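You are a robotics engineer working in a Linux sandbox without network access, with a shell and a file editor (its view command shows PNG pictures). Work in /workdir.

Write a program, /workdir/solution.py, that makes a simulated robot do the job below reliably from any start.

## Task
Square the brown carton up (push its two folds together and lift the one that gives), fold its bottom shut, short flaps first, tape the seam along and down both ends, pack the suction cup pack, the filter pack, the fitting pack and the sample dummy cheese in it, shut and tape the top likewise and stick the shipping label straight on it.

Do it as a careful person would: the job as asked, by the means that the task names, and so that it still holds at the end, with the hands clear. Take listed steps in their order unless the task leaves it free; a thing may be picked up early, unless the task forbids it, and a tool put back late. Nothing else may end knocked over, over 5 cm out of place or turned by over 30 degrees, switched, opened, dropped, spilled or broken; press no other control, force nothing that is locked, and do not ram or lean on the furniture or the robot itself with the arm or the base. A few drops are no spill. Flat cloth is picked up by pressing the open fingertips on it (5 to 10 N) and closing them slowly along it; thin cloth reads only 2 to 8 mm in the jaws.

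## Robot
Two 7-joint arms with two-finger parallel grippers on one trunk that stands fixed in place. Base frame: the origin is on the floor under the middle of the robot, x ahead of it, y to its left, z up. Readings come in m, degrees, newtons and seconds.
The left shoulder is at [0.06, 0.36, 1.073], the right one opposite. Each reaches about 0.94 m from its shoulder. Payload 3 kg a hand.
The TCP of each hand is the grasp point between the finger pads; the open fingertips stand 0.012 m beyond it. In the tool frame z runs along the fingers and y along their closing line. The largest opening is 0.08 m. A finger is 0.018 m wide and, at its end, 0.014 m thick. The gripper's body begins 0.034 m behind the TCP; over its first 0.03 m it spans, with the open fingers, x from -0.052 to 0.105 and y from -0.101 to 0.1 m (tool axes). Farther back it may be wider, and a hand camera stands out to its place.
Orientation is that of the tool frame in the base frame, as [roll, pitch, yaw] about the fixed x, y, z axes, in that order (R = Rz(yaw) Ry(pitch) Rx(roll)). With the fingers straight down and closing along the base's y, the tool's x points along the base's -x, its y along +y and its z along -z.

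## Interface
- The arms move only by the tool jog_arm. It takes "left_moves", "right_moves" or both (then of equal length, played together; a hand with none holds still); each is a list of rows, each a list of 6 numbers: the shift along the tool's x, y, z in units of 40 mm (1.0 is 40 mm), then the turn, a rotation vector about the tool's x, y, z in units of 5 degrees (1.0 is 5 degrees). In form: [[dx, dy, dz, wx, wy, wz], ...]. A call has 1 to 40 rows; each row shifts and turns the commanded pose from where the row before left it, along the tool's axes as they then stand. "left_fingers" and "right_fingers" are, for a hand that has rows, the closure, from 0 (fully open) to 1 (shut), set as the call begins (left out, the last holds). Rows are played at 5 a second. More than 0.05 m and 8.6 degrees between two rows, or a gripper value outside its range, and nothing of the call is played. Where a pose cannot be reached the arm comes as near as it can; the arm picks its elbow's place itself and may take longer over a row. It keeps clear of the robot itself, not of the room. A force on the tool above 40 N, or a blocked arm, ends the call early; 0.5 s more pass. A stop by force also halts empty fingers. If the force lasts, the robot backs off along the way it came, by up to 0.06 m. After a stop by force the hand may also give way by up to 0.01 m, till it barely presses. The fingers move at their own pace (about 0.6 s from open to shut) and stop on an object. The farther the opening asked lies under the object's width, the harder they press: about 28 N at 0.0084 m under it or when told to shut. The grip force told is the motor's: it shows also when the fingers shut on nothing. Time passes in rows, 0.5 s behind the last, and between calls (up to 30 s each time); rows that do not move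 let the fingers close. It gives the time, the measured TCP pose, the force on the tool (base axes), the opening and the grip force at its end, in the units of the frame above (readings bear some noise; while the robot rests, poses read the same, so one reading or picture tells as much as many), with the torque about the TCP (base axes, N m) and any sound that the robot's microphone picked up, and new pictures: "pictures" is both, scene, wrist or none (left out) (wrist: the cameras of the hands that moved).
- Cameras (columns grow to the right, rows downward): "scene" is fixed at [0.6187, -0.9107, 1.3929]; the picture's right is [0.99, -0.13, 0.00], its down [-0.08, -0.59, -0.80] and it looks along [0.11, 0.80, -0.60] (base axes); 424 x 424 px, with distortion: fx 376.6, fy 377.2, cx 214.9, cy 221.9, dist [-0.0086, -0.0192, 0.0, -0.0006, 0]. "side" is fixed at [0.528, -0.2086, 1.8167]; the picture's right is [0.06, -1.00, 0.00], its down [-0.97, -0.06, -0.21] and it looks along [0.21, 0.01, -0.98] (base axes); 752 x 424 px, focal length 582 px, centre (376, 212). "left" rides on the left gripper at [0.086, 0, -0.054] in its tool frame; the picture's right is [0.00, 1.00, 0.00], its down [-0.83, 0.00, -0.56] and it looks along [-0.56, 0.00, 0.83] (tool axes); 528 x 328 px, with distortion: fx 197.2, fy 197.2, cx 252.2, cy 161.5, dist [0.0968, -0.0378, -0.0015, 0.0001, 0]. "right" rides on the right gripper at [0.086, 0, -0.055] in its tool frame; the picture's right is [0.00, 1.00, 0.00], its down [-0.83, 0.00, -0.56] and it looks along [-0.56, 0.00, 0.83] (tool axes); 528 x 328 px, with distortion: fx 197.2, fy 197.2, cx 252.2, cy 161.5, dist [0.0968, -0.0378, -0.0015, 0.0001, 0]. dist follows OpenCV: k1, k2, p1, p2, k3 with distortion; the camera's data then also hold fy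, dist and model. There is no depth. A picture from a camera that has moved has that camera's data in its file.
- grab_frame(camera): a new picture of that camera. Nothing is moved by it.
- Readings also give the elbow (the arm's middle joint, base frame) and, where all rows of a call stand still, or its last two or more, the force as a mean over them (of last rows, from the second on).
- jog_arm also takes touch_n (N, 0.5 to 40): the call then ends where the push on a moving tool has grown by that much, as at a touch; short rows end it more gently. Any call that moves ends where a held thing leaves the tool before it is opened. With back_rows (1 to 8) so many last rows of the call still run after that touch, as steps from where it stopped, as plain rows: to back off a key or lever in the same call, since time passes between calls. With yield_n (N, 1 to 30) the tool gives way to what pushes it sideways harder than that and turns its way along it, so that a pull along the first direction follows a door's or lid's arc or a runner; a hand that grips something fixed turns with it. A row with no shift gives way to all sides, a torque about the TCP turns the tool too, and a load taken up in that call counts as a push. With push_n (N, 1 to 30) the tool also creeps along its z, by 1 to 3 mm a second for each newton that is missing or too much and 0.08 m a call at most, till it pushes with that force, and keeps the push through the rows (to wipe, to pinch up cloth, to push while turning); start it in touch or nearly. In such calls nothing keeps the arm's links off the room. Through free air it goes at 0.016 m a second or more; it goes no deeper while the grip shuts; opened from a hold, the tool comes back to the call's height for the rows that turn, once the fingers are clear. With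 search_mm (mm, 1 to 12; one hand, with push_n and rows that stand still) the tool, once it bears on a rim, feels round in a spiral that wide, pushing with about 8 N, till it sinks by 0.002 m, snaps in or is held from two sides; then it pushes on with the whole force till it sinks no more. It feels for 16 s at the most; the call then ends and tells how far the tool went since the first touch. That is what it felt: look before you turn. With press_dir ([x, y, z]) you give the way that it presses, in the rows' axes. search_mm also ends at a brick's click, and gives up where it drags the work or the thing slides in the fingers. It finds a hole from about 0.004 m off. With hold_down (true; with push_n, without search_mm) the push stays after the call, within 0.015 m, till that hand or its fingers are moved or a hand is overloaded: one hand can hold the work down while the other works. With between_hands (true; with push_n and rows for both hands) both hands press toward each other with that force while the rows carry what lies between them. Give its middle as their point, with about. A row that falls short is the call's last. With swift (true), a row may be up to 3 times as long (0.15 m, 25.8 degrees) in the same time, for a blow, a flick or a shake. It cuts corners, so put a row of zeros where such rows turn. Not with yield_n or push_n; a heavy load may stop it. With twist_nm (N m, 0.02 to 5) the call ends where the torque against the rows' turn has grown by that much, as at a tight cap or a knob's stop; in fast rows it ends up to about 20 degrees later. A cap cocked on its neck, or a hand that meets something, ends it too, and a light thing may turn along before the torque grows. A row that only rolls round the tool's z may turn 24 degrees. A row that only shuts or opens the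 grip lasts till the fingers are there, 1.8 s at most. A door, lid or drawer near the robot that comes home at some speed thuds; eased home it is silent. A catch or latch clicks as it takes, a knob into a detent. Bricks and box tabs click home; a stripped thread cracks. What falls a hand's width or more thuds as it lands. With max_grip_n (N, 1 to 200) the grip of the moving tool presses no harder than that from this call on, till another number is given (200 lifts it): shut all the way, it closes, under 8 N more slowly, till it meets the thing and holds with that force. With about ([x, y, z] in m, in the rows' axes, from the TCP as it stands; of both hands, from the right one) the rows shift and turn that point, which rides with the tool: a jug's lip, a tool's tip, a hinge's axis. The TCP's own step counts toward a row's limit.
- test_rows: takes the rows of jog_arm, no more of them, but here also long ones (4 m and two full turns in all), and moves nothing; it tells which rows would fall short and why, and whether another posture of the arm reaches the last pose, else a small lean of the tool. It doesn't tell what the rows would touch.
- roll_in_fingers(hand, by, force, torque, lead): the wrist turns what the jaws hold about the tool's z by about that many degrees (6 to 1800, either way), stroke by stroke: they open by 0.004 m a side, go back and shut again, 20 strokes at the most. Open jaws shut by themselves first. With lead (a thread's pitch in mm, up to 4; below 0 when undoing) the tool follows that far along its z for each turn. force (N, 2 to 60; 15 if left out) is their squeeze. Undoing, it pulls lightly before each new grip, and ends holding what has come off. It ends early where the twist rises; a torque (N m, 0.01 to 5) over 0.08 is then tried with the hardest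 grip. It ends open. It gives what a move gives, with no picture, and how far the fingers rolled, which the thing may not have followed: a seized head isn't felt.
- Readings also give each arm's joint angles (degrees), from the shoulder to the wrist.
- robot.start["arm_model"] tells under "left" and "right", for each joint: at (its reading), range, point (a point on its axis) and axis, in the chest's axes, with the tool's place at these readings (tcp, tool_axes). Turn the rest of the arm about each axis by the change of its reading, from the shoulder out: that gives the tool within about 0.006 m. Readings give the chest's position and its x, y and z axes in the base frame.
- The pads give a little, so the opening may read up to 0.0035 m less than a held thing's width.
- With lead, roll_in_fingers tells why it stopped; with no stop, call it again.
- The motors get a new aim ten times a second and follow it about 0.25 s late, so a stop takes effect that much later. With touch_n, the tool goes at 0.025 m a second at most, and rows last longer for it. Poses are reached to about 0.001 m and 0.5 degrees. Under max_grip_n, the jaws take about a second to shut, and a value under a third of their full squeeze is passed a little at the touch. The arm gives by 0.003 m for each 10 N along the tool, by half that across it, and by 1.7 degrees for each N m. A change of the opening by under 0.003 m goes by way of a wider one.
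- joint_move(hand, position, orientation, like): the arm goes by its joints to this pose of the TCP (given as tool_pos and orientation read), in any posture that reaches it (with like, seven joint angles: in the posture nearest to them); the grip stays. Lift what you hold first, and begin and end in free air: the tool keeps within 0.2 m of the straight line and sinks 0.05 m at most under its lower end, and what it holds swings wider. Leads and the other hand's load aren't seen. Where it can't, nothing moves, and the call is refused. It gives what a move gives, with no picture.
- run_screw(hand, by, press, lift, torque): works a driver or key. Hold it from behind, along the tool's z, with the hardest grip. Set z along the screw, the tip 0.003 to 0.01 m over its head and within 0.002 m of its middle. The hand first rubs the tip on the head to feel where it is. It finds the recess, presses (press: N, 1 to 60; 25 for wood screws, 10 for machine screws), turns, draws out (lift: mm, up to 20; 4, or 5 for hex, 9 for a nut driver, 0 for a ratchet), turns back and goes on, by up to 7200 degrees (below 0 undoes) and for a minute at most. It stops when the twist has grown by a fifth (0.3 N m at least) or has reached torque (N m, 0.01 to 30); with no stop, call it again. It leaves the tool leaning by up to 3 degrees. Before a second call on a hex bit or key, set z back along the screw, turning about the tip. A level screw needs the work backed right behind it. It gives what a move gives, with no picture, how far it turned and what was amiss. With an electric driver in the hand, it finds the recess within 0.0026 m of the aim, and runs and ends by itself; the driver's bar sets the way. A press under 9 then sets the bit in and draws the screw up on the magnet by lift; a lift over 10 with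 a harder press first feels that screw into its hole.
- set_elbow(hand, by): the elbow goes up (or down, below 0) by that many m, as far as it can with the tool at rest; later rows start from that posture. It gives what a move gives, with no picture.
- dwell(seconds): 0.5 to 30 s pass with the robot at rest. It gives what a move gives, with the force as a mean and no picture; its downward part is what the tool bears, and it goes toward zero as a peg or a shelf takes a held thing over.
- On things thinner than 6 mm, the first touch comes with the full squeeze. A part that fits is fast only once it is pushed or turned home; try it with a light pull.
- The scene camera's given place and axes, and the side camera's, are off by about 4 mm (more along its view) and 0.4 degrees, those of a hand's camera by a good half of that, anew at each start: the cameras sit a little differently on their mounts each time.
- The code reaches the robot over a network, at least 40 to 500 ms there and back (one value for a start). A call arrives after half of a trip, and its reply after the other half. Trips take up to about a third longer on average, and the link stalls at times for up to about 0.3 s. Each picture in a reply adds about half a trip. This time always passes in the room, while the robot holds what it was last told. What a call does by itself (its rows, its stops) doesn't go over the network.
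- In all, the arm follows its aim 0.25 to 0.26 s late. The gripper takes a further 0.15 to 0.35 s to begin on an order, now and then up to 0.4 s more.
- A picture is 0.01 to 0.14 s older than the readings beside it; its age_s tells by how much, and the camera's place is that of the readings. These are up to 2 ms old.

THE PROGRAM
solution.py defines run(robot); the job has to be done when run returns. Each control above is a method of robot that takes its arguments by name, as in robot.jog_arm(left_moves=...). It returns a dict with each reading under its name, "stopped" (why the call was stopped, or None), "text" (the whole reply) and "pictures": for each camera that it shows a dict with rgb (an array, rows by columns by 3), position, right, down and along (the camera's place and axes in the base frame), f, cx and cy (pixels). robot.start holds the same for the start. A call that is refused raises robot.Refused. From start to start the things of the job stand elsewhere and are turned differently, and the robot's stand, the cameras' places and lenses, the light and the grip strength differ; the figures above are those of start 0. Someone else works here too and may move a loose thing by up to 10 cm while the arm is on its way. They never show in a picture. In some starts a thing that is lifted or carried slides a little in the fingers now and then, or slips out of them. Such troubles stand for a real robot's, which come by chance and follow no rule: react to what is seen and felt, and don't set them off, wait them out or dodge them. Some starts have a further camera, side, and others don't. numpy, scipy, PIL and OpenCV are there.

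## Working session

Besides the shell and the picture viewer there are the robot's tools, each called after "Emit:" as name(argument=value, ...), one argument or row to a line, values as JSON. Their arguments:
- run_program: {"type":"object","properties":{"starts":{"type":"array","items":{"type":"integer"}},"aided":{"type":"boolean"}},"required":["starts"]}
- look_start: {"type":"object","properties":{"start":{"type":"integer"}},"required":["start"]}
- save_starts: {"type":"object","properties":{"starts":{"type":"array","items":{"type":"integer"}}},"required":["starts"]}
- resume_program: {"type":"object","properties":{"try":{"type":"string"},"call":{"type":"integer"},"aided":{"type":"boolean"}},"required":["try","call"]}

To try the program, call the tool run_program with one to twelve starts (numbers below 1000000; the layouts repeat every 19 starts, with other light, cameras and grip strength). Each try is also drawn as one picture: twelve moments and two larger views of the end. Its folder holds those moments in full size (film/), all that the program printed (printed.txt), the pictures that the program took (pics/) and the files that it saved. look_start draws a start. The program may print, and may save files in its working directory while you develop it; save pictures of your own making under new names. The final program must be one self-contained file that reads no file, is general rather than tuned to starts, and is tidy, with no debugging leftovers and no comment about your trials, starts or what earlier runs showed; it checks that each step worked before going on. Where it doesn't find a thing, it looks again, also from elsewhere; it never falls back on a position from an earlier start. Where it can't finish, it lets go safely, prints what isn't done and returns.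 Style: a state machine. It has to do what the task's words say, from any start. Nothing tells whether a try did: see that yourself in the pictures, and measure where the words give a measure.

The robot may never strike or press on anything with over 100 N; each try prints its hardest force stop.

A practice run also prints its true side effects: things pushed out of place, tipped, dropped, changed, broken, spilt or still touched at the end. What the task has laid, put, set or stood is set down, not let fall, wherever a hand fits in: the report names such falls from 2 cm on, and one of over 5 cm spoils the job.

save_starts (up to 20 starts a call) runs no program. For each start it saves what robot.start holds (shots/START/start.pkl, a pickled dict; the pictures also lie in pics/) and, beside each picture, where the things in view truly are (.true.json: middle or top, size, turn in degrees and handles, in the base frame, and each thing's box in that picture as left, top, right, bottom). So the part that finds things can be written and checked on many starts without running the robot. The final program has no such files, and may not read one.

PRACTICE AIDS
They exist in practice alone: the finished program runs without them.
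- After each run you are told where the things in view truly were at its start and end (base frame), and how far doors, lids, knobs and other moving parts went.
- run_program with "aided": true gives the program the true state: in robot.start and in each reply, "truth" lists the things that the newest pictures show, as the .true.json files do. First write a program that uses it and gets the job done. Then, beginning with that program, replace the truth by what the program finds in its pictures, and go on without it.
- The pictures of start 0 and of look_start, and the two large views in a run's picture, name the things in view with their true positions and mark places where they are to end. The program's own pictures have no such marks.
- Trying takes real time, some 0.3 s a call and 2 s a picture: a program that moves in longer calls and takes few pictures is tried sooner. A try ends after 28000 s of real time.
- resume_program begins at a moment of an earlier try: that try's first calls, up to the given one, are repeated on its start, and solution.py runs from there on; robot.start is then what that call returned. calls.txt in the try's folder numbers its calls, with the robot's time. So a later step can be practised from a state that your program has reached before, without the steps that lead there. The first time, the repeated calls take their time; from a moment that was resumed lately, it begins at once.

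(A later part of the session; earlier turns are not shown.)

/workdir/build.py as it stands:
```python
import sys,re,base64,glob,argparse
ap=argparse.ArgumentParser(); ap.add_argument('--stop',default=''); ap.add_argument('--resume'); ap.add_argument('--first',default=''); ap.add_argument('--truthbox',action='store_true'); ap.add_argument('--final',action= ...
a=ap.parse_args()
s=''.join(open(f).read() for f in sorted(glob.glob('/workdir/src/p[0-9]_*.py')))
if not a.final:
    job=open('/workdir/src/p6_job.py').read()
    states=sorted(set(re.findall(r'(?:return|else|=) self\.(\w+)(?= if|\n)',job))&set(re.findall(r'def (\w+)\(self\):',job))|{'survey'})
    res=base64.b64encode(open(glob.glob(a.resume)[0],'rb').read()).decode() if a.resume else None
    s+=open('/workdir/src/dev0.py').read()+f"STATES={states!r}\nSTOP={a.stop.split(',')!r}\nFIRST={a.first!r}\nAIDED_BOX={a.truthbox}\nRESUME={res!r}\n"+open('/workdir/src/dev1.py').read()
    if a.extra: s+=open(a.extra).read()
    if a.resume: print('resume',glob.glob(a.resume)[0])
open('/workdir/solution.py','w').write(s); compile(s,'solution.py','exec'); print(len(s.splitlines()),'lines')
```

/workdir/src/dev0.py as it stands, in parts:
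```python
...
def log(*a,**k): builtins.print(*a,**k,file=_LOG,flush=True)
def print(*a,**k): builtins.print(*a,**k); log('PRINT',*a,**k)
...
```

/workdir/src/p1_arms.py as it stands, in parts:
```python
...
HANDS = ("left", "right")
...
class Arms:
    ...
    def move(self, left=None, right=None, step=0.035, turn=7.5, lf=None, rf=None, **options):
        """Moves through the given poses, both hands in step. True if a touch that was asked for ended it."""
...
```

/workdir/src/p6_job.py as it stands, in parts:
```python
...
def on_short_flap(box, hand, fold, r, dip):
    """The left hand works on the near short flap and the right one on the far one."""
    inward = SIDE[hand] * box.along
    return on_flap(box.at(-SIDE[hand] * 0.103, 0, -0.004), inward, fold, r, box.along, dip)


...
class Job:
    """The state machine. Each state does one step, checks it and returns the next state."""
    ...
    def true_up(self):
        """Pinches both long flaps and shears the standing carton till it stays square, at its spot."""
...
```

```bash
cd /workdir && awk '/STATE fold_short_flaps/{f=1} f' runs/049_start25/log.txt | cut -c1-250 | grep -v "^    truth"
```

```text
STATE fold_short_flaps call 77 t=198 00:22:59
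# 78 fold_short_flaps:1440 t=203 L[0.519 -0.253 0.958] F[-0 0 -0] w0.0562 q[114 78 -74 96 1 21 85] R[0.804 -0.247 1.050] F[-1 -0 1] w0.0560 q[14 42 -10 59 7 79 5]
# 79 fold_short_flaps:1442 t=204 R[0.805 -0.249 1.001] F[-0 0 1] w0.0560 q[14 43 -9 65 7 72 5]
# 80 reach_in:1107 t=206 L[0.522 -0.253 0.959] F[0 1 0] w0.0562 q[114 78 -74 96 1 21 85] R[0.805 -0.250 0.996] F[-2 -1 1] w0.0560 q[14 43 -9 66 7 72 5] STOP touch
PRINT fold_short_flaps: a hand met something on its way in
# 81 open_and_rise:1072 t=207 L[0.522 -0.253 0.958] F[-0 1 0] w0.0764 q[114 78 -74 96 1 21 85]
# 82 open_and_rise:1074 t=209 L[0.486 -0.252 0.987] F[0 0 1] w0.0764 q[120 74 -76 101 1 22 84]
# 83 travel:1089 t=210 L[0.490 -0.243 1.052] F[0 1 0] w0.0764 q[121 67 -79 103 -1 24 78] >>left hand out of reach, approached as far as the arm can: row 3 (row 3: the arm would meet the other arm; short by 0.032 m and 6.0 degrees)
PRINT while letting go: a pose was out of reach
# 84 open_and_rise:1072 t=212 R[0.805 -0.250 0.996] F[1 -0 -0] w0.0761 q[14 43 -9 66 7 72 5]
# 85 open_and_rise:1074 t=213 R[0.805 -0.250 1.050] F[0 -0 1] w0.0761 q[14 42 -9 59 6 79 5]
# 86 travel:1089 t=216 R[0.663 -0.601 1.083] F[0 -0 -0] w0.0761 q[-8 29 -17 75 2 91 -24]
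STATE see_again call 86 t=216 00:23:35
# 87 travel:1089 t=219 L[0.662 0.181 1.081] F[0 0 0] w0.0764 q[53 33 -51 81 26 93 1]
# 88 travel:1089 t=222 R[0.681 -0.248 1.093] F[-0 0 -0] w0.0801 q[14 25 -6 79 4 91 8]
# 89 look right ['see_box', 'look_from']
    truebox [ 0.6895 -0.2205  0.9119] yaw 18.0 skew -4.2 | [0.708, -0.295, 0.864] yaw 18.0 tilt 90 bb=-54 bw=94 fb=-54 ft=0 lb=-1 lt=0 lw=86 rb=-1 rw=86
    box [ 0.6852 -0.2456  0.9119] yaw 1.4 skew -0.4 score 0.41 spread 0.018
    truebox [ 0.6895 -0.2205  0.9119] yaw 18.0 skew -4.2 | [0.708, -0.295, 0.864] yaw 18.0 tilt 90 bb=-54 bw=94 fb=-54 ft=0 lb=-1 lt=0 lw=86 rb=-1 rw=86
    box [ 0.6886 -0.221   0.9119] yaw 18.1 skew -0.4 score 0.58 spread 0.11
STATE fold_short_flaps call 89 t=222 00:23:46
# 90 fold_short_flaps:1440 t=227 L[0.541 -0.270 0.955] F[-0 0 -0] w0.0561 q[103 82 -73 71 1 52 91] R[0.810 -0.183 1.049] F[-0 0 -0] w0.0559 q[14 48 -2 48 2 83 -5]
# 91 fold_short_flaps:1442 t=228 R[0.809 -0.181 1.002] F[0 0 0] w0.0559 q[15 48 -2 56 2 76 -5]
# 92 reach_in:1107 t=230 L[0.561 -0.263 0.958] F[-0 0 -0] w0.0561 q[101 82 -73 70 1 50 90] R[0.809 -0.182 0.964] F[1 -0 0] w0.0559 q[16 49 -5 60 4 71 -6]
# 93 fold_short_flaps:1446 t=235 L[0.615 -0.245 0.912] F[2 0 5] w0.0562 q[86 74 -58 63 9 48 78] R[0.756 -0.200 0.913] F[-5 -3 4] w0.0559 q[17 39 -5 85 3 56 -7]
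# 94 wait:260 t=238 L[0.615 -0.245 0.912] F[1 1 4] w0.0561 q[86 74 -58 63 10 48 78] R[0.756 -0.199 0.913] F[-5 -2 4] w0.0559 q[17 39 -4 85 3 56 -7]
# 95 look scene ['fold_short_flaps', '_logged_wait']
# 96 fold_short_flaps:1450 t=241 L[0.561 -0.262 0.959] F[1 -1 0] w0.0561 q[102 81 -73 72 2 48 90] R[0.808 -0.183 0.996] F[-0 -1 0] w0.0559 q[16 47 -4 58 3 74 -6]
# 97 fold_short_flaps:1451 t=243 L[0.468 -0.061 0.958] F[1 0 0] w0.0561 q[134 73 -79 131 -0 23 93] R[0.808 -0.182 1.050] F[-1 -0 -0] w0.0559 q[15 48 -4 50 3 82 -6]
STATE fold_left_flap call 97 t=243 00:24:28
# 98 travel:1089 t=247 L[0.653 -0.049 0.935] F[1 0 -1] w0.0239 q[29 30 5 104 64 25 -94] R[0.703 -0.263 0.980] F[-0 1 -0] w0.0799 q[2 23 8 101 -4 56 -97]
# 99 reach_in:1107 t=251 R[0.703 -0.263 0.917] F[0 0 4] w0.0795 q[1 28 8 104 -5 49 -97]
# 100 fold_down:1477 t=254 L[0.685 -0.146 0.969] F[-0 3 -1] w0.0242 q[30 40 11 87 68 23 -94]
# 101 fold_down:1478 t=257 L[0.697 -0.180 0.932] F[-0 3 6] w0.0242 q[29 50 16 78 61 20 -90]
# 102 fold_left_flap:1464 t=258 R[0.703 -0.263 0.994] F[0 -1 -0] w0.0802 q[1 22 9 100 -4 58 -97]
STATE fold_right_flap call 102 t=258 00:25:02
# 103 fold_right_flap:1471 t=261 R[0.782 -0.374 0.936] F[1 0 1] w0.0802 q[-18 57 14 55 25 90 -121]
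# 104 fold_down:1477 t=264 R[0.748 -0.278 0.970] F[1 -3 0] w0.0246 q[-19 47 20 72 34 85 -120]
# 105 fold_down:1478 t=267 R[0.738 -0.244 0.931] F[0 -2 6] w0.0240 q[-17 47 20 78 34 79 -122]
# 106 fold_right_flap:1473 t=269 L[0.685 -0.147 1.029] F[-1 -0 -0] w0.0242 q[26 36 15 88 58 24 -84]
STATE hold_flaps call 106 t=269 00:25:29
# 107 hold_flaps:1485 t=273 L[0.605 -0.248 1.015] F[0 -1 0] w0.0562 q[76 60 -45 53 10 65 68]
# 108 hold_flaps:1486 t=274 L[0.605 -0.247 0.933] F[2 -1 3] w0.0557 q[77 65 -45 57 13 58 69]
# 109 hold_flaps:1487 t=277 L[0.605 -0.248 0.928] F[-0 0 15] w0.0554 q[77 65 -45 57 13 58 69]
# 110 hold_flaps:1492 t=280 R[0.725 -0.205 1.063] F[-0 1 -1] w0.0797 q[13 24 4 87 -18 69 -84]
# 111 look right ['g', 'hold_flaps']
    truebox [ 0.6845 -0.2145  0.9119] yaw 18.0 skew -0.4 | [0.707, -0.288, 0.864] yaw 18.0 tilt 90 bb=90 bt=2 bw=90 fb=90 ft=0 lb=90 lt=0 lw=90 rb=90
    box [ 0.6856 -0.2136  0.9119] yaw 18.1 skew -0.4 score 0.61 shut 0.018
STATE take_gun call 111 t=280 00:25:55
# 112 travel:1089 t=285 R[0.695 -0.722 0.983] F[0 -1 -1] w0.0797 q[-19 53 -17 51 5 91 -32]
# 113 look right ['see_gun', 'look_from']
    find gun (array([ 0.7071, -0.7608,  0.7399]), np.float64(2.1), 0.79) ([[0.708, -0.76, 0.769]], 2.0)
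# 114 travel_down:1247 t=288 R[0.735 -0.760 0.802] F[-1 1 -1] w0.0561 q[-29 56 -3 78 29 30 -56]
# 115 reach_in:1107 t=290 R[0.732 -0.760 0.770] F[0 -0 0] w0.0561 q[-30 59 -2 77 29 28 -57]
# 116 take_gun:1512 t=292 R[0.733 -0.760 0.769] F[-0 0 0] w0.0217 q[-30 60 -2 77 29 28 -57]
# 117 take_gun:1516 t=296 R[0.733 -0.760 0.908] F[0 -0 -4] w0.0221 q[-28 45 -5 82 25 38 -52]
STATE aim_gun call 117 t=296 00:26:37
# 118 aim_gun:1537 t=303 R[0.805 -0.176 1.156] F[0 0 -4] w0.0220 q[-0 50 4 40 47 94 71]
# 119 look left ['g', 'aim_gun']
    roller -0.0015 tilt 41.0 90
# 120 aim_gun:1547 t=306 R[0.804 -0.176 1.075] F[-0 -0 -5] w0.0220 q[0 47 4 56 47 85 62]
# 121 roller_touch:1528 t=308 R[0.784 -0.182 1.076] F[1 0 -5] w0.0221 q[-0 40 4 67 48 82 58] STOP touch
STATE tape_far_half call 121 t=308 00:27:16
# 122 tape_far_half:1567 t=313 R[0.764 -0.188 1.141] F[0 -0 -4] w0.0220 q[-1 35 4 66 47 87 63] >>heard: rip
# 123 roller_touch:1528 t=314 R[0.765 -0.188 1.140] F[0 -0 -2] w0.0220 q[-1 35 4 66 47 87 63] >>heard: rip STOP touch
# 124 roll:1556 t=316 R[0.771 -0.186 1.139] F[1 -0 -0] w0.0220 q[-1 36 4 66 48 86 62]
# 125 roll:1556 t=317 R[0.751 -0.193 1.139] F[0 0 4] w0.0220 q[-2 31 4 73 48 85 60] >>heard: rip
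# 126 roll:1556 t=319 R[0.728 -0.201 1.139] F[1 0 4] w0.0220 q[-2 26 4 81 49 84 57] >>heard: rip
# 127 roll:1556 t=321 R[0.707 -0.207 1.139] F[2 1 4] w0.0220 q[-3 22 4 87 49 83 56] >>heard: rip
STATE shift_hold call 127 t=321 00:28:02
# 128 shift_hold:1578 t=326 L[0.662 -0.151 0.929] F[-2 2 5] w0.0561 q[37 42 3 87 39 26 -64]
# 129 shift_hold:1580 t=328 L[0.662 -0.151 0.929] F[-1 2 12] w0.0561 q[37 42 4 88 39 26 -65]
STATE tape_near_half call 129 t=328 00:28:29
# 130 roll:1556 t=330 R[0.663 -0.221 1.137] F[0 1 2] w0.0220 q[-4 11 3 102 52 78 46] >>heard: rip
# 131 roll:1556 t=333 R[0.605 -0.241 1.129] F[1 2 3] w0.0220 q[-5 -0 2 119 58 73 32] >>heard: rip
# 132 roll:1556 t=336 R[0.542 -0.261 1.115] F[-1 -1 0] w0.0220 q[-6 -12 0 135 64 71 18] >>heard: rip, rip
# 133 roll:1556 t=339 R[0.495 -0.276 1.097] F[0 0 2] w0.0219 q[-7 -19 -2 146 69 70 4] >>heard: rip, rip
# 134 roll:1556 t=341 R[0.456 -0.288 1.081] F[0 -0 2] w0.0219 q[-8 -25 -5 155 72 71 -6] >>heard: rip
# 135 roll:1556 t=343 R[0.436 -0.295 1.071] F[-1 -0 2] w0.0219 q[-9 -27 -7 159 72 72 -11]
STATE cut_tape call 135 t=343 00:29:21
# 136 cut_tape:1591 t=346 R[0.413 -0.303 1.048] F[-1 -0 -5] w0.0220 q[-10 -29 -8 163 70 72 -12]
# 137 roller_touch:1528 t=348 R[0.425 -0.299 1.048] F[-1 1 -4] w0.0220 q[-9 -26 -8 161 71 72 -12] STOP touch
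# 138 cut_tape:1595 t=351 R[0.426 -0.299 1.002] F[-3 -0 -4] w0.0221 q[-8 -19 -9 161 75 70 -22] >>heard: rip, rip
# 139 cut_tape:1599 t=352 R[0.445 -0.293 1.019] F[-3 -0 -3] w0.0221 q[-7 -19 -6 157 72 68 -10]
# 140 cut_tape:1599 t=354 R[0.462 -0.287 1.033] F[-2 -2 -3] w0.0222 q[-7 -18 -4 153 68 68 -0]
# 141 cut_tape:1599 t=355 R[0.470 -0.285 1.039] F[-2 -1 -4] w0.0222 q[-7 -17 -4 151 66 68 4] >>heard: snap
# 142 cut_tape:1600 t=357 R[0.433 -0.297 1.034] F[0 1 -4] w0.0222 q[-8 -23 -6 158 66 70 -2]
# 143 cut_tape:1607 t=359 L[0.616 -0.010 1.042] F[-1 -0 -1] w0.0564 q[28 13 4 114 42 33 -73] R[0.488 -0.279 1.175] F[1 -1 -4] w0.0221 q[-8 -22 -2 135 54 82 34]
STATE return_gun call 143 t=359 00:30:11
# 144 return_gun:1620 t=366 R[0.731 -0.762 0.841] F[0 -1 -4] w0.0218 q[-30 50 -2 84 37 27 -63]
# 145 return_gun:1621 t=370 R[0.732 -0.761 0.770] F[-1 -1 -2] w0.0217 q[-32 59 1 79 39 22 -67] STOP touch
# 146 return_gun:1624 t=372 R[0.731 -0.762 0.770] F[-0 -1 -0] w0.0559 q[-32 59 1 79 38 23 -67]
# 147 return_gun:1625 t=373 R[0.732 -0.762 0.870] F[-0 0 1] w0.0559 q[-30 47 -2 85 35 29 -62]
# 148 travel:1089 t=376 R[0.693 -0.725 0.982] F[-0 0 -0] w0.0797 q[-20 53 -15 50 5 91 -31]
# 149 look right ['see_gun', 'look_from']
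    find gun (array([ 0.7081, -0.7628,  0.7399]), np.float64(2.1), 0.79) ([[0.709, -0.762, 0.769]], 2.0)
STATE check_tape call 149 t=376 00:30:44
# 150 travel:1089 t=380 L[0.663 0.181 1.083] F[0 -1 -1] w0.0564 q[26 24 -14 82 9 89 12]
# 151 travel:1089 t=384 R[0.683 -0.213 1.091] F[-1 0 -0] w0.0797 q[16 26 -5 77 5 92 11]
# 152 look right ['see_box', 'look_from']
    truebox [ 0.6855 -0.2155  0.9119] yaw 18.0 skew -0.5 | [0.709, -0.289, 0.864] yaw 18.0 tilt 90 bb=90 bt=0 bw=90 fb=90 ft=1 lb=90 lw=90 rb=90 rw=90
    box [ 0.6848 -0.2164  0.9119] yaw 18.3 skew -0.4 score 0.54 taped 0.018
    tape cover 1.0
STATE turn_over call 152 t=384 00:30:55
# 153 travel:1089 t=390 L[0.649 -0.112 0.873] F[-0 -1 0] w0.0802 q[19 44 24 95 77 14 -113] R[0.719 -0.325 0.874] F[-0 1 0] w0.0797 q[-17 48 11 80 36 80 -131]
# 154 turn_over:1650 t=392 L[0.655 -0.128 0.872] F[-0 0 0] w0.0802 q[22 46 23 91 75 14 -110] R[0.715 -0.306 0.874] F[-0 -0 0] w0.0798 q[-16 47 12 83 37 78 -131] STOP touch
# 155 turn_over:1660 t=401 L[0.657 -0.130 0.964] F[-3 6 -1] w0.0802 q[-14 61 61 95 108 28 -29] R[0.714 -0.303 0.964] F[2 -7 1] w0.0798 q[-20 58 10 68 64 112 12]
# 156 turn_over:1660 t=405 L[0.656 -0.128 0.816] F[-2 5 0] w0.0802 q[4 63 47 86 82 5 42] R[0.714 -0.306 0.816] F[2 -5 -1] w0.0798 q[-7 57 -2 75 51 87 41]
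# 157 turn_over:1663 t=407 L[0.656 -0.127 0.801] F[-1 2 -0] w0.0802 q[5 65 46 85 82 5 42] R[0.714 -0.306 0.802] F[1 -2 0] w0.0798 q[-7 58 -2 75 51 86 40] STOP touch
# 158 turn_over:1665 t=408 L[0.644 -0.092 0.802] F[0 -1 0] w0.0802 q[-3 64 50 91 89 4 31] R[0.725 -0.344 0.802] F[0 -0 0] w0.0797 q[-10 62 -3 67 50 90 41]
# 159 travel:1089 t=412 L[0.646 -0.050 0.996] F[-0 -0 0] w0.0802 q[36 24 -4 106 75 32 119] R[0.715 -0.388 0.997] F[0 -0 -1] w0.0797 q[-11 41 -4 72 41 99 38] >>left hand out of reach, approached as far as the arm can: row 10 (row 10: joint 7 at its en
PRINT turn_over: a pose was out of reach
# 160 open_and_rise:1072 t=413 L[0.646 -0.050 0.996] F[-0 0 1] w0.0802 q[36 24 -4 106 75 32 119]
# 161 travel:1089 t=414 L[0.646 -0.050 0.996] F[-0 0 0] w0.0802 q[48 25 -18 106 80 36 118] >>left hand out of reach, approached as far as the arm can: row 2 (row 2: joint 7 at its end (1 is at the shoulder); short by 0.007 m and 7.0 degrees)
PRINT while letting go: a pose was out of reach
# 162 open_and_rise:1072 t=416 R[0.715 -0.388 0.997] F[-0 1 0] w0.0797 q[-11 41 -4 72 41 99 38]
# 163 travel:1089 t=418 R[0.663 -0.600 1.082] F[0 -0 0] w0.0797 q[-12 28 -10 76 -1 90 -22]
STATE see_again_top call 163 t=418 00:31:59
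# 164 travel:1089 t=420 L[0.646 -0.049 0.997] F[0 -0 -0] w0.0802 q[56 26 -28 106 82 40 119] >>left hand out of reach, approached as far as the arm can: row 2 (row 2: joint 7 at its end (1 is at the shoulder); short by 0.008 m and 7.0 degrees)
PRINT see_again: a pose was out of reach
# 165 open_and_rise:1072 t=421 R[0.663 -0.599 1.081] F[-0 -0 -1] w0.0797 q[-12 28 -10 76 -1 90 -22]
# 166 open_and_rise:1072 t=422 L[0.646 -0.049 0.997] F[-1 0 -0] w0.0802 q[56 26 -28 106 82 40 119]
# 167 travel:1089 t=424 L[0.647 -0.049 0.997] F[-0 -0 0] w0.0802 q[69 31 -44 105 89 46 119] >>left hand out of reach, approached as far as the arm can: row 2 (row 2: joint 7 at its end (1 is at the shoulder); short by 0.008 m and 8.0 degrees)
PRINT while letting go: a pose was out of reach
PRINT Not done: pack the suction cup pack; pack the filter pack; pack the fitting pack; pack the sample dummy cheese; shut and tape its top; stick the label on
END t=424 calls 167
```

```bash
cd /workdir && diff runs/046_start23/solution.py runs/049_start29/solution.py | head -150; rm -f v/a.png; cp runs/049_start29/film/09_215s.png v/a.png; grep -B1 -A1 "reach_in" runs/04[0-6]*/log.txt | grep -A1 "fold_short_flaps.*R\[" | grep reach_in | cut -c1-220
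```

```text
602a603
>         doubt = 0.08 * np.linalg.norm(shifts, axis=1) / reach
609c610,611
<                 found.append((score.max(), shifts[score.argmax()], yaw, shear))
---
>                 i = np.argmax(score - doubt)
>                 found.append((score[i] - doubt[i], shifts[i], yaw, shear, score[i]))
611c613
<     score, shift, yaw, shear = best
---
>     _, shift, yaw, shear, score = best
918c920
<         return Pose(self.label.at(-0.054, 0, 0.081), frame(way * cos(38) - Z * sin(38), SIDE[hand] * self.label.across))
---
>         return Pose(self.label.at(-0.054, 0, 0.084), frame(way * cos(38) - Z * sin(38), SIDE[hand] * self.label.across))
992a995
>     LABEL_ASIDE = -0.03
1158c1161
<         for reach, least in ((0.02, 0.48), (0.11, 0.4)):
---
>         for reach, least in ((0.03 if self.flaps == "up" else 0.018, 0.46), (0.11, 0.4)):
1371c1374
<         self.box, self.skew = Place(self.spot.p + self.RIM[False] * Z, 0.0), -28.0
---
>         self.box, self.skew = Place(self.spot.at(0.015, 0, self.RIM[False]), 0.0), -27.0
1426,1429d1428
<         return self.see_spread
< 
<     def see_spread(self):
<         self.see_box()
1519c1518
<         self.load = self.gun_at_home()
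---
>         self.load = self.load._replace(pose=on_handle(self.gun_home.at(0, 0, 0.029), self.gun_home.along, Z, 28))
1523,1525d1521
<     def gun_at_home(self):
<         return Grip("right", on_handle(self.gun_home.at(0, 0, 0.029), self.gun_home.along, Z, self.gun_tilt), 0.023)
< 
1548d1543
<         self.load = self.gun_at_home()
1625,1626c1620,1622
<             arms.go("right", way + [rest.up(0.16), rest.up(0.045)], step=0.03, turn=6)
<             if not arms.go("right", rest.up(-0.02), touch_n=3, step=0.005):
---
>             arms.go("right", way + [rest.up(0.18), rest.up(0.07)], step=0.03, turn=6)
>             arms.go("right", rest.up(-0.006), touch_n=10, step=0.005)
>             if arms.pose("right").p[2] - rest.p[2] > 0.02:
1745d1740
<         self.look(hand)
1763c1758
<             return pointing(box.at(a, 0, h), -box.along, 105)
---
>             return pointing(box.at(a, self.LABEL_ASIDE, h), -box.along, 75)
1765c1760
<         lay = Pose(box.at(-0.052, 0, 0.036), frame(box.along - Z, SIDE[hand] * box.across))
---
>         lay = Pose(box.at(-0.052, self.LABEL_ASIDE, 0.036), frame(box.along - Z, SIDE[hand] * box.across))
1768d1762
<         self.look(hand)
1771c1765
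<         self.travel(**{presser: dab(0.042, 0.04), presser[0] + "f": 0.6})
---
>         self.travel(**{presser: dab(0.075, 0.07), presser[0] + "f": 0})
1772a1767
>         arms.go(presser, dab(0.042, 0.025), 0.6, step=0.015)
1847c1842
< STATES=['aim_gun', 'check_label', 'check_packed', 'check_tape', 'clear_room', 'cut_tape', 'fold_left_flap', 'fold_right_flap', 'fold_short_flaps', 'hold_flaps', 'lay_straight', 'pack', 'return_gun', 'see_again', 'see_spread', 'shift_hold', 'spread_flaps', 'square_up', 'stand_up', 'stick_label', 'survey', 'take_gun', 'take_label', 'tape_far_half', 'tape_near_half', 'true_up', 'turn_over']
---
> STATES=['aim_gun', 'check_label', 'check_packed', 'check_tape', 'clear_room', 'cut_tape', 'fold_left_flap', 'fold_right_flap', 'fold_short_flaps', 'hold_flaps', 'lay_straight', 'pack', 'return_gun', 'see_again', 'shift_hold', 'spread_flaps', 'square_up', 'stand_up', 'stick_label', 'survey', 'take_gun', 'take_label', 'tape_far_half', 'tape_near_half', 'true_up', 'turn_over']
1903a1899,1908
> _check_tape=Job.check_tape
> def _inspect(self):
>     r=_check_tape(self); b=self.box; a=self.arms
>     if self.upright and TRUTH:
>         try:
>             self.travel(left=looking(b.at(-0.24,0.05,0.06),b.at(-0.105,0,-0.045),-X),lf=0); self.look('left'); self.stand_by('left')
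>             self.travel(right=pointing(b.at(0.095,0,0.04),-b.along,90),rf=0); self.look('right'); self.stand_by('right')
>         except Setback as e: log('inspect',e); a.true_up(*HANDS); self.stand_by(*HANDS)
>     return r
> Job.check_tape=_inspect
runs/040_start2/log.txt:# 58 reach_in:944 t=179 L[0.558 -0.206 0.961] F[0 0 0] w0.0562 q[114 88 -78 101 34 15 60] R[0.818 -0.205 0.964] F[-0 -0 1] w0.0556 q[13 50 -2 58 2 72 11]
runs/045_start2/log.txt:# 239 reach_in:954 t=644 L[0.564 -0.215 0.884] F[-0 0 -1] w0.0560 q[-70 -91 106 96 20 15 77] R[0.826 -0.209 0.891] F[0 0 1] w0.0556 q[12 56 -2 58 2 65 9]
runs/046_start23/log.txt:# 70 reach_in:1104 t=202 L[0.570 -0.208 0.959] F[-1 0 0] w0.0560 q[110 76 -74 101 -1 11 84] R[0.831 -0.211 0.965] F[-0 -1 -0] w0.0560 q[13 54 -3 51 3 75 10]
runs/046_start23/log.txt:# 245 reach_in:1104 t=632 L[0.573 -0.206 0.884] F[-1 0 -1] w0.0557 q[5 81 72 97 -151 91 111] R[0.834 -0.208 0.890] F[-1 -0 0] w0.0554 q[5 60 12 53 -11 68 16]
```

View /workdir/runs/049_start29/film/09_215s.png

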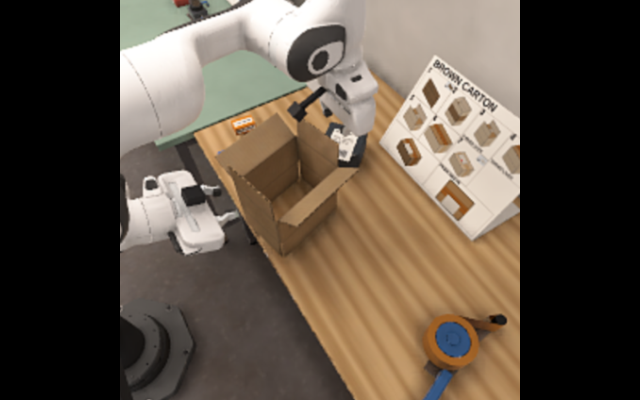

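```bash
cd /workdir && cat > /tmp/ex.py <<'E'
def _exp(self):
    arms, box = self.arms, self.box
    arms.true_up(*HANDS)
    left=on_short_flap(box,'left',-15,0.05,20); right=on_short_flap(box,'right',-15,0.05,90)
    l0,r0=arms.aim['left'],arms.aim['right']
    for k,goals in enumerate((dict(left=left,right=right),dict(left=left,right=right),dict(left=left),dict(right=right),dict(left=left,right=right))):
        for i in range(3):
            r=arms.move(**goals,touch_n=4,step=0.005)
            log(k,i,arms.reply['stopped'],'|',arms.reply['text'][:300].replace('\n',' / '),arms.reply['left_elbow'],arms.reply['right_elbow'])
            if not r: break
        arms.move(left=l0,right=r0)
    return None
Job.exp=_exp
E
python3 build.py --resume 'runs/049_start29/state_072*' --first exp --extra /tmp/ex.py
```

```text
resume runs/049_start29/state_072_fold_short_flaps.pkl
1966 lines
```

Emit:
resume_program(
  try="049_start29",
  call=74,
  aided=true,
)

```text
start 29: the program ran to its end; ended at 238 s after 10 calls; force stops 0; side effects: none; picture: runs/050_start29/film.png
truly, at the start (base frame, m): brown carton middle [0.691, -0.274, 0.742], turned -76.0 degrees; suction cup pack middle [0.808, 0.021, 0.758], turned -81.0 degrees; brown carton inside top [0.65, -0.284, 0.818], turned -76.0 degrees; filter pack middle [0.668, -0.082, 0.76], turned 155.0 degrees; fitting pack middle [0.733, 0.198, 0.754], turned -6.0 degrees; sample dummy cheese middle [0.707, -0.002, 0.758], turned 12.0 degrees; shipping label middle [0.92, -0.097, 0.815], turned -50.0 degrees; brown carton front bottom flap middle [0.607, -0.294, 0.742], turned to 0.0 degrees (shut 90.0, open 0.0); brown carton left bottom flap middle [0.604, -0.264, 0.748], turned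 to 0.0 degrees (shut 90.0, open 0.0); brown carton back bottom flap middle [0.643, -0.44, 0.751], turned to 0.0 degrees (shut 90.0, open 0.0); brown carton left wall middle [0.684, -0.245, 0.748], turned to 2.0 degrees (shut 90.0, open 0.0); brown carton back wall middle [0.727, -0.42, 0.751], turned to 178.0 degrees (shut 90.0, open 0.0); brown carton left top flap middle [0.764, -0.225, 0.748], turned to 0.0 degrees (shut 90.0, open 0.0); brown carton front top flap middle [0.775, -0.254, 0.742], turned to 0.0 degrees (shut 90.0, open 0.0); brown carton back top flap middle [0.81, -0.399, 0.751], turned to 0.0 degrees (shut 90.0, open 0.0)
truly, at the end (base frame, m): brown carton middle [0.661, -0.159, 0.742], turned -91.0 degrees; suction cup pack middle [0.808, 0.021, 0.758], turned -81.0 degrees; brown carton inside top [0.619, -0.159, 0.818], turned -91.0 degrees; filter pack middle [0.637, 0.084, 0.76], turned 178.0 degrees; fitting pack middle [0.733, 0.198, 0.754], turned -6.0 degrees; sample dummy cheese middle [0.707, -0.002, 0.758], turned 12.0 degrees; shipping label middle [0.92, -0.097, 0.815], turned -50.0 degrees; brown carton front bottom flap middle [0.575, -0.158, 0.742], turned to 0.0 degrees (shut 90.0, open 0.0); brown carton left bottom flap middle [0.579, -0.128, 0.748], turned to 0.1 degrees (shut 90.0, open 0.0); brown carton back bottom flap middle [0.573, -0.308, 0.751], turned to 0.3 degrees (shut 90.0, open 0.0); brown carton left wall middle [0.662, -0.129, 0.748], turned to 2.0 degrees (shut 90.0, open 0.0); brown carton back wall middle [0.66, -0.309, 0.751], turned to 178.0 degrees (shut 90.0, open 0.0); brown carton front top flap middle [0.748, -0.16, 0.742], turned to 0.0 degrees (shut 90.0, open 0.0); brown carton left top flap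 middle [0.744, -0.13, 0.748], turned to 0.1 degrees (shut 90.0, open 0.0); brown carton back top flap middle [0.746, -0.31, 0.751], turned to 0.3 degrees (shut 90.0, open 0.0); label feeder middle [0.94, -0.08, 0.777], turned -50.0 degrees
truly, parts that move: brown carton front bottom flap turns from 90 (shut) to 0 (open) degrees: 0 at the start, 0 to 0.1 on the way, 0 at the end; brown carton left bottom flap turns from 90 (shut) to 0 (open) degrees: 0 at the start, 0 to 0.1 on the way, 0.1 at the end; brown carton back bottom flap turns from 90 (shut) to 0 (open) degrees: 0 at the start, 0 to 0.3 on the way, 0.3 at the end; brown carton left wall turns from 90 (shut) to 0 (open) degrees: 2 at the start, 2 to 2 on the way, 2 at the end; brown carton back wall turns from 90 (shut) to 0 (open) degrees: 178 at the start, 178 to 178 on the way, 178 at the end; brown carton left top flap turns from 90 (shut) to 0 (open) degrees: 0 at the start, 0 to 0.1 on the way, 0.1 at the end; brown carton front top flap turns from 90 (shut) to 0 (open) degrees: 0 at the start, 0 to 0.1 on the way, 0 at the end; brown carton back top flap turns from 90 (shut) to 0 (open) degrees: 0 at the start, 0 to 0.3 on the way, 0.3 at the end
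Not done: shut and tape its bottom; pack the suction cup pack; pack the filter pack; pack the fitting pack; pack the sample dummy cheese; shut and tape its top; stick the label on
```

```bash
cd /workdir; cat runs/050*/log.txt | cut -c1-700
```

```text
# 73 _exp:1961 t=217 L[0.555 -0.214 0.959] F[-0 0 -1] w0.0561 q[113 82 -76 101 15 14 73] R[0.815 -0.214 0.965] F[0 0 -0] w0.0559 q[16 49 -9 60 7 71 8]
0 0 None | time: 216.7 / left_tool_pos: [0.5548, -0.2136, 0.9589] / left_orientation: [179.9, 70.0, 180.0] / left_contact_force: [-0.5, 0.3, -0.7] / left_ft_torque: [-0.02, 0.03, 0.03] / left_grip_width: 0.0561 / left_grasp_force: 0.0 / left_joint angles: [113.2, 81.5, -75.9, 101.3, 15.3, 14.0, 73.1] / left_elbow: [0.0075, 0. [0.0075, 0.0382, 1.1002] [0.3414, -0.2933, 1.2174]
# 74 _exp:1964 t=218 L[0.527 -0.206 0.985] F[0 0 -0] w0.0561 q[118 77 -77 107 15 14 71] R[0.817 -0.205 1.030] F[0 -0 0] w0.0559 q[16 49 -9 50 6 81 10]
# 75 _exp:1961 t=222 L[0.553 -0.216 0.958] F[0 -0 0] w0.0561 q[113 81 -76 101 15 14 73] R[0.814 -0.214 0.967] F[-0 -0 -0] w0.0559 q[16 48 -8 61 7 71 8]
1 0 None | time: 221.7 / left_tool_pos: [0.5529, -0.2159, 0.9581] / left_orientation: [-179.9, 69.6, -179.7] / left_contact_force: [0.0, -0.5, 0.2] / left_ft_torque: [0.02, 0.02, -0.02] / left_grip_width: 0.0561 / left_grasp_force: 0.1 / left_joint angles: [113.2, 81.2, -75.7, 101.0, 15.3, 14.5, 73.0] / left_elbow: [0.0058, 0 [0.0058, 0.0412, 1.1024] [0.3399, -0.2919, 1.2231]
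# 76 _exp:1964 t=223 L[0.527 -0.205 0.983] F[-1 0 -1] w0.0561 q[118 77 -77 107 15 14 71] R[0.816 -0.205 1.031] F[0 0 -1] w0.0559 q[16 49 -8 51 6 81 9]
# 77 _exp:1961 t=226 L[0.553 -0.215 0.959] F[0 0 -0] w0.0561 q[113 82 -76 101 15 14 73]
2 0 None | time: 225.5 / left_tool_pos: [0.5532, -0.2148, 0.9592] / left_orientation: [178.9, 69.9, 179.2] / left_contact_force: [0.2, 0.0, -0.3] / left_ft_torque: [-0.03, -0.01, 0.02] / left_grip_width: 0.0561 / left_grasp_force: 0.0 / left_joint angles: [113.4, 81.5, -75.9, 101.1, 15.1, 14.5, 73.0] / left_elbow: [0.0065, 0. [0.0065, 0.0377, 1.1011] [0.3428, -0.2928, 1.2216]
# 78 _exp:1964 t=227 L[0.526 -0.207 0.983] F[1 -0 0] w0.0561 q[118 77 -77 107 15 14 71] R[0.814 -0.202 1.032] F[0 0 0] w0.0559 q[16 49 -8 51 6 81 10]
# 79 _exp:1961 t=231 R[0.816 -0.215 0.966] F[-0 0 -1] w0.0559 q[16 48 -8 62 6 70 8]
3 0 None | time: 230.8 / left_tool_pos: [0.5265, -0.2069, 0.9832] / left_orientation: [-178.3, 68.6, -178.6] / left_contact_force: [0.4, 0.3, 0.1] / left_ft_torque: [-0.02, -0.01, -0.01] / left_grip_width: 0.0561 / left_grasp_force: 0.0 / left_joint angles: [118.4, 77.0, -76.8, 107.1, 15.2, 13.8, 71.0] / left_elbow: [-0.0172, [-0.0172, 0.0488, 1.1247] [0.34, -0.2897, 1.2208]
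# 80 _exp:1964 t=232 L[0.528 -0.207 0.984] F[-0 -0 -0] w0.0561 q[118 77 -77 107 15 15 71] R[0.815 -0.203 1.032] F[1 0 -0] w0.0559 q[16 48 -8 51 6 81 10]
# 81 _exp:1961 t=236 L[0.553 -0.215 0.959] F[-1 1 -0] w0.0561 q[113 81 -76 101 15 14 73] R[0.813 -0.214 0.965] F[1 -1 0] w0.0559 q[16 48 -8 62 6 71 9]
4 0 None | time: 235.8 / left_tool_pos: [0.5529, -0.2155, 0.9592] / left_orientation: [-179.6, 69.8, -179.5] / left_contact_force: [-0.6, 0.8, -0.1] / left_ft_torque: [-0.01, 0.02, 0.0] / left_grip_width: 0.0561 / left_grasp_force: 0.0 / left_joint angles: [113.3, 81.3, -75.8, 101.2, 15.3, 14.2, 73.2] / left_elbow: [0.008, 0. [0.008, 0.0414, 1.1005] [0.3439, -0.2926, 1.2232]
# 82 _exp:1964 t=237 L[0.527 -0.205 0.983] F[-0 -0 0] w0.0561 q[118 77 -77 107 15 14 71] R[0.816 -0.202 1.032] F[1 -0 0] w0.0559 q[16 49 -8 51 6 81 10]
PRINT Not done: shut and tape its bottom; pack the suction cup pack; pack the filter pack; pack the fitting pack; pack the sample dummy cheese; shut and tape its top; stick the label on
END t=237 calls 82
```

```bash
cd /workdir && grep -E "STATE|truebox|    box|truth" runs/046_start23/log.txt | sed -n '/STATE true_up/,/STATE fold_left_flap/p' | cut -c1-200 | head -20; grep -E "STATE|truebox|    box|truth" runs/040_start2/log.txt | sed -n '/STATE true_up/,/STATE fold_left_flap/p' | cut -c1-200 | head -20; rm -f v/a.png; python3 - <<'E'
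import cv2,glob,numpy as np
ims=[]
for f in ['runs/049_start29/film/09_215s.png']+sorted(glob.glob('runs/049_start25/film/0[5-6]*'))+sorted(glob.glob('runs/049_start30/film/1[0]*')):
    print(f); im=cv2.imread(f); ims.append(cv2.resize(im[40:300,160:420],None,fx=2,fy=2,interpolation=cv2.INTER_CUBIC))
cv2.imwrite('v/a.png',np.hstack(ims[:2]))
E
```

```text
STATE true_up call 45 t=125 23:34:45
    truebox [ 0.713  -0.2115  0.9118] yaw 0.0 skew -25.8 | [0.681, -0.281, 0.864] yaw 0.0 tilt 90 bb=0 bw=116 fb=0 ft=0 lb=0 lt=0 lw=64 rb=0 rw=64
    box [ 0.7168 -0.2112  0.9118] yaw 0.0 skew -25.7 score 0.64 up 0.02
    truth [0.692, -0.265, 0.87] 0.0 90 bb=0 bw=45 fb=-1 lb=-4 lt=0 lw=135 rb=-2 rt=0 rw=135
STATE true_up call 57 t=166 23:36:02
    truebox [ 0.691  -0.2105  0.9118] yaw 0.0 skew 1.0 | [0.693, -0.287, 0.864] yaw 0.0 tilt 90 bb=0 bt=1 bw=89 fb=0 ft=0 lb=-1 lw=91 rb=-2 rw=91
    box [ 0.6914 -0.2106  0.9118] yaw 0.0 skew 1.3 score 0.53 up 0.02
STATE spread_flaps call 60 t=174 23:36:12
STATE see_spread call 64 t=186 23:36:31
    truebox [ 0.6905 -0.209   0.9118] yaw 0.0 skew 0.0 | [0.691, -0.286, 0.864] yaw 0.0 tilt 90 bb=-55 bt=1 bw=90 fb=-54 ft=0 lb=-1 lw=90 rb=-1 rw=90
    box [ 0.703  -0.2092  0.9118] yaw -0.5 skew 1.3 score 0.63 spread 0.02
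STATE fold_short_flaps call 67 t=193 23:36:41
    truth [0.703, -0.285, 0.864] 1.0 90 bb=-55 bw=92 fb=-54 lb=110 lt=0 lw=88 rb=109 rt=0 rw=88
STATE fold_left_flap call 75 t=215 23:37:20
STATE true_up call 33 t=95
    truebox [ 0.713  -0.2095  0.9118] yaw 0.0 skew -27.1 | [0.679, -0.278, 0.864] yaw 0.0 tilt 90 bb=0 bw=117 fb=0 ft=0 lb=0 lt=0 lw=63 rb=0 rw=63
    truth [0.694, -0.262, 0.868] 0.0 89 bb=-2 bw=45 fb=0 lb=-5 lt=0 lw=135 rb=-1 rt=0 rw=135
STATE true_up call 45 t=139
    truebox [ 0.6925 -0.208   0.9118] yaw 0.0 skew 1.6 | [0.695, -0.285, 0.864] yaw 0.0 tilt 90 bb=0 bt=0 bw=88 fb=0 ft=2 lb=-2 lw=92 rb=-1 rw=92
STATE spread_flaps call 48 t=148
STATE fold_short_flaps call 52 t=162
    truebox [ 0.692  -0.2045  0.9118] yaw 0.0 skew 0.1 | [0.692, -0.281, 0.864] yaw 0.0 tilt 90 bb=-56 bt=1 bw=90 fb=-55 ft=0 lb=-2 lw=90 rb=-1 rw=90
    truth [0.695, -0.281, 0.864] 1.0 90 bb=-56 bw=91 fb=-54 lb=113 lt=0 lw=89 rb=109 rt=0 rw=89
STATE fold_long_flaps call 63 t=193
    truebox [ 0.694  -0.2045  0.9118] yaw 1.0 skew -0.8 | [0.694, -0.281, 0.864] yaw 1.0 tilt 90 bb=-56 bt=1 bw=91 fb=-54 ft=0 lb=64 lw=89 rb=62 rt=0
STATE take_gun call 76 t=235
runs/049_start29/film/09_215s.png
runs/049_start25/film/05_130s.png
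runs/049_start25/film/06_171s.png
runs/049_start30/film/10_495s.png
```

View /workdir/v/a.png

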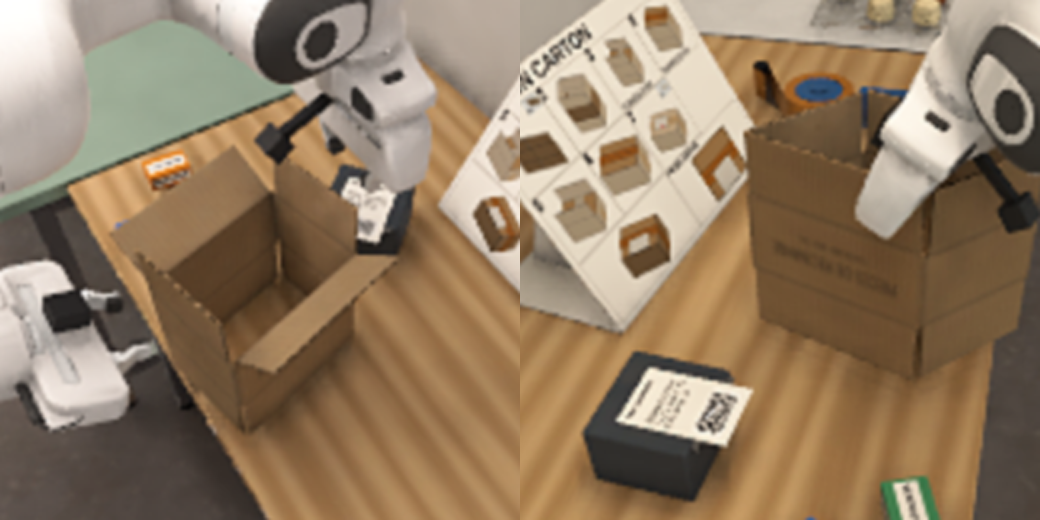

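```bash
cd /workdir && sed -n '/def fold_short_flaps/,/return self/p' runs/040_start2/solution.py; grep -n "def reach_in" -A5 runs/040_start2/solution.py; sed -n '/STATE fold_short_flaps/,/STATE fold_long/p' runs/040_start2/log.txt | cut -c1-220; sed -n '/STATE spread_flaps/,/STATE see_again/p' runs/049_start30/log.txt | head -12 | cut -c1-220;  grep -B3 "STATE spread_flaps" runs/049_start*/log.txt | cut -c1-200
```

```text
    def fold_short_flaps(self):
        """Folds both short flaps in, as far beyond level as there is room for, so that they stay down."""
        arms, (box, _) = self.arms, self.see_box()
        stages = [(-15, 0.05, 20), (10, 0.05, 20), (35, 0.045, 20), (60, 0.04, 22), (85, 0.036, 28)]
        stages += [(98, 0.035, 34)] if self.upright else [(105, 0.033, 36), (118, 0.032, 42)]
        left = [on_short_flap(box, "left", *stage) for stage in stages]
        right = [on_short_flap(box, "right", fold, r, 90) for fold, r, _ in stages]
        before = left[0].shifted(-0.025 * box.along)
        aside = before.shifted(0.22 * box.across)
        arms.move(left=[aside, before], right=right[0].at_height(self.cruise), lf=0.3, rf=0.3)
        arms.go("right", right[0].up(0.035))
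        arms.true_up(*HANDS)
        self.reach_in(left=left[0], right=right[0], force=4)
        arms.move(left, right, step=0.007, turn=4)
        arms.wait(12 if self.upright else 2)
        if min(arms.force(hand)[2] for hand in HANDS) < 1.5:
            raise Setback("a short flap was missed")
        arms.move(left=[*left[-2:2:-1], left[0]], right=[*right[-2:2:-1], right[0].up(0.03)], step=0.012)
        arms.go("left", [before, aside])
        return self.fold_long_flaps
942:    def reach_in(self, force=6, **goals):
943-        """The last bit of an approach, which nothing may stop."""
944-        if self.arms.move(**goals, touch_n=force, step=0.005):
945-            raise Setback("a hand met something on its way in")
946-
947-    def look(self, hand):
STATE fold_short_flaps call 52 t=162
# 53 travel:929 t=166 L[0.662 0.160 1.081] F[-0 -0 -1] w0.0482 q[62 43 -68 78 39 99 -3]
# 54 travel:929 t=170 R[0.695 -0.208 1.094] F[0 -0 1] w0.0794 q[13 29 -1 72 4 93 12]
# 55 look right ['see_box', 'look_from']
    truebox [ 0.692  -0.2045  0.9118] yaw 0.0 skew 0.1 | [0.692, -0.281, 0.864] yaw 0.0 tilt 90 bb=-56 bt=1 bw=90 fb=-55 ft=0 lb=-2 lw=90 rb=-1 rw=90
# 56 fold_short_flaps:1255 t=176 L[0.532 -0.203 0.957] F[-1 -1 -1] w0.0562 q[119 90 -79 104 40 17 57] R[0.819 -0.206 1.049] F[0 0 0] w0.0556 q[12 51 -2 44 1 85 11]
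# 57 fold_short_flaps:1256 t=177 R[0.818 -0.204 1.002] F[-1 -0 -1] w0.0556 q[13 49 -2 54 2 77 11]
# 58 reach_in:944 t=179 L[0.558 -0.206 0.961] F[0 0 0] w0.0562 q[114 88 -78 101 34 15 60] R[0.818 -0.205 0.964] F[-0 -0 1] w0.0556 q[13 50 -2 58 2 72 11]
# 59 fold_short_flaps:1259 t=184 L[0.614 -0.203 0.912] F[2 -0 5] w0.0566 q[97 72 -63 88 33 23 46] R[0.762 -0.204 0.912] F[-5 -0 4] w0.0556 q[16 40 -4 83 3 57 11]
# 60 wait:259 t=187 L[0.614 -0.203 0.912] F[2 0 4] w0.0565 q[97 72 -63 88 33 23 46] R[0.762 -0.204 0.912] F[-4 -0 4] w0.0556 q[16 40 -4 83 3 57 11]
# 61 look scene ['fold_short_flaps', '_logged_wait']
    truth [0.695, -0.281, 0.864] 1.0 90 bb=-56 bw=91 fb=-54 lb=113 lt=0 lw=89 rb=109 rt=0 rw=89
# 62 fold_short_flaps:1263 t=190 L[0.558 -0.204 0.959] F[-0 -0 -1] w0.0565 q[114 87 -78 102 32 15 61] R[0.819 -0.205 0.995] F[0 0 0] w0.0556 q[14 50 -4 54 3 76 10]
# 63 fold_short_flaps:1264 t=193 L[0.535 0.017 0.959] F[-0 0 0] w0.0565 q[118 64 -68 141 34 -21 46]
STATE fold_long_flaps call 63 t=193
STATE spread_flaps call 159 t=483 00:32:34
# 160 travel:1089 t=489 L[0.676 -0.154 1.009] F[0 -0 -0] w0.0481 q[30 42 9 72 24 50 -68] R[0.679 -0.267 1.010] F[-0 -0 -1] w0.0477 q[-12 18 15 108 31 58 -105]
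# 161 reach_in:1107 t=491 L[0.677 -0.154 0.976] F[1 0 0] w0.0481 q[31 44 8 73 26 48 -70] R[0.675 -0.263 0.974] F[0 -0 -0] w0.0477 q[-12 20 15 110 32 54 -107]
# 162 spread_flaps:1424 t=495 L[0.677 -0.077 0.910] F[-2 -2 6] w0.0483 q[36 46 -3 74 8 57 -60] R[0.676 -0.343 0.910] F[2 1 4] w0.0473 q[-5 23 6 112 4 45 -92]
# 163 spread_flaps:1428 t=497 L[0.677 -0.075 0.984] F[0 1 -1] w0.0481 q[36 41 -3 71 6 65 -59] R[0.675 -0.341 0.985] F[0 -1 -0] w0.0478 q[-5 17 6 110 4 54 -91]
STATE fold_short_flaps call 163 t=497 00:33:03
# 164 fold_short_flaps:1440 t=502 L[0.531 -0.209 0.963] F[0 0 -0] w0.0562 q[116 77 -75 106 4 13 81] R[0.817 -0.212 1.053] F[-1 0 -0] w0.0561 q[14 49 -5 47 4 84 10]
# 165 fold_short_flaps:1442 t=504 R[0.819 -0.210 1.002] F[-1 0 0] w0.0561 q[14 49 -5 55 4 76 10]
# 166 reach_in:1107 t=505 L[0.535 -0.208 0.961] F[0 -0 -0] w0.0562 q[116 77 -75 106 4 12 81] R[0.819 -0.210 0.996] F[-0 0 0] w0.0561 q[14 49 -5 55 4 76 10] STOP touch
PRINT fold_short_flaps: a hand met something on its way in
# 167 open_and_rise:1072 t=507 L[0.535 -0.209 0.961] F[-1 -0 0] w0.0765 q[116 77 -75 106 4 12 81]
# 168 open_and_rise:1074 t=509 L[0.497 -0.208 0.988] F[1 0 -0] w0.0765 q[123 74 -78 111 4 14 80]
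runs/049_start25/log.txt-# 73 look right ['see_box', 'look_from']
runs/049_start25/log.txt-    truebox [ 0.678  -0.2505  0.9119] yaw 0.0 skew -0.1 | [0.678, -0.327, 0.864] yaw 0.0 tilt 90 bb=0 bt=0 bw=90 fb=0 ft=0 lb=-2 lw=90 rb=-1 rw=90
runs/049_start25/log.txt-    box [ 0.6786 -0.25    0.9119] yaw 0.6 skew -0.4 score 0.59 up 0.03
runs/049_start25/log.txt:STATE spread_flaps call 73 t=186 00:22:36
--
runs/049_start29/log.txt-# 68 look right ['see_box', 'look_from']
runs/049_start29/log.txt-    truebox [ 0.687  -0.215   0.9118] yaw 0.0 skew 0.3 | [0.688, -0.292, 0.864] yaw 0.0 tilt 90 bb=0 bt=1 bw=90 fb=0 ft=0 lb=-2 lw=90 rb=-1 rw=90
runs/049_start29/log.txt-    box [ 0.6876 -0.2144  0.9118] yaw 0.1 skew 0.4 score 0.55 up 0.03
runs/049_start29/log.txt:STATE spread_flaps call 68 t=195 00:22:38
--
runs/049_start30/log.txt-# 159 look right ['see_box', 'look_from']
runs/049_start30/log.txt-    truebox [ 0.6905 -0.21    0.9119] yaw 0.0 skew -1.8 | [0.689, -0.287, 0.864] yaw 0.0 tilt 90 bb=0 bt=0 bw=92 fb=0 ft=1 lb=-1 lw=88 rb=-1 rw=88
runs/049_start30/log.txt-    box [ 0.6914 -0.2096  0.9119] yaw -0.3 skew -0.9 score 0.58 up 0.03
runs/049_start30/log.txt:STATE spread_flaps call 159 t=483 00:32:34
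--
runs/049_start38/log.txt-# 114 look right ['see_box', 'look_from']
runs/049_start38/log.txt-    truebox [ 0.692  -0.211   0.9117] yaw 0.0 skew 0.5 | [0.693, -0.288, 0.864] yaw 0.0 tilt 90 bb=0 bt=-1 bw=90 fb=0 ft=2 lb=-1 lw=90 rb=-1 rw=90
runs/049_start38/log.txt-    box [ 0.6944 -0.2106  0.9117] yaw 0.6 skew 1.3 score 0.55 up 0.03
runs/049_start38/log.txt:STATE spread_flaps call 114 t=304 00:26:20
```

```bash
cd /workdir && rm -f v/a.png; python3 - <<'E'
import cv2,glob,numpy as np
ims=[]
for f in ['runs/049_start29/film/08_189s.png','runs/049_start29/film/09_215s.png']:
    im=cv2.imread(f); im=cv2.resize(im[90:270,200:380],None,fx=4,fy=4,interpolation=cv2.INTER_CUBIC)
    for k in range(0,720,80):
        im[k,::4]=(0,255,0); im[::4,k]=(0,255,0)
    ims.append(im)
cv2.imwrite('v/a.png',np.hstack(ims[:2]))
E
```

```text
(no output)
```

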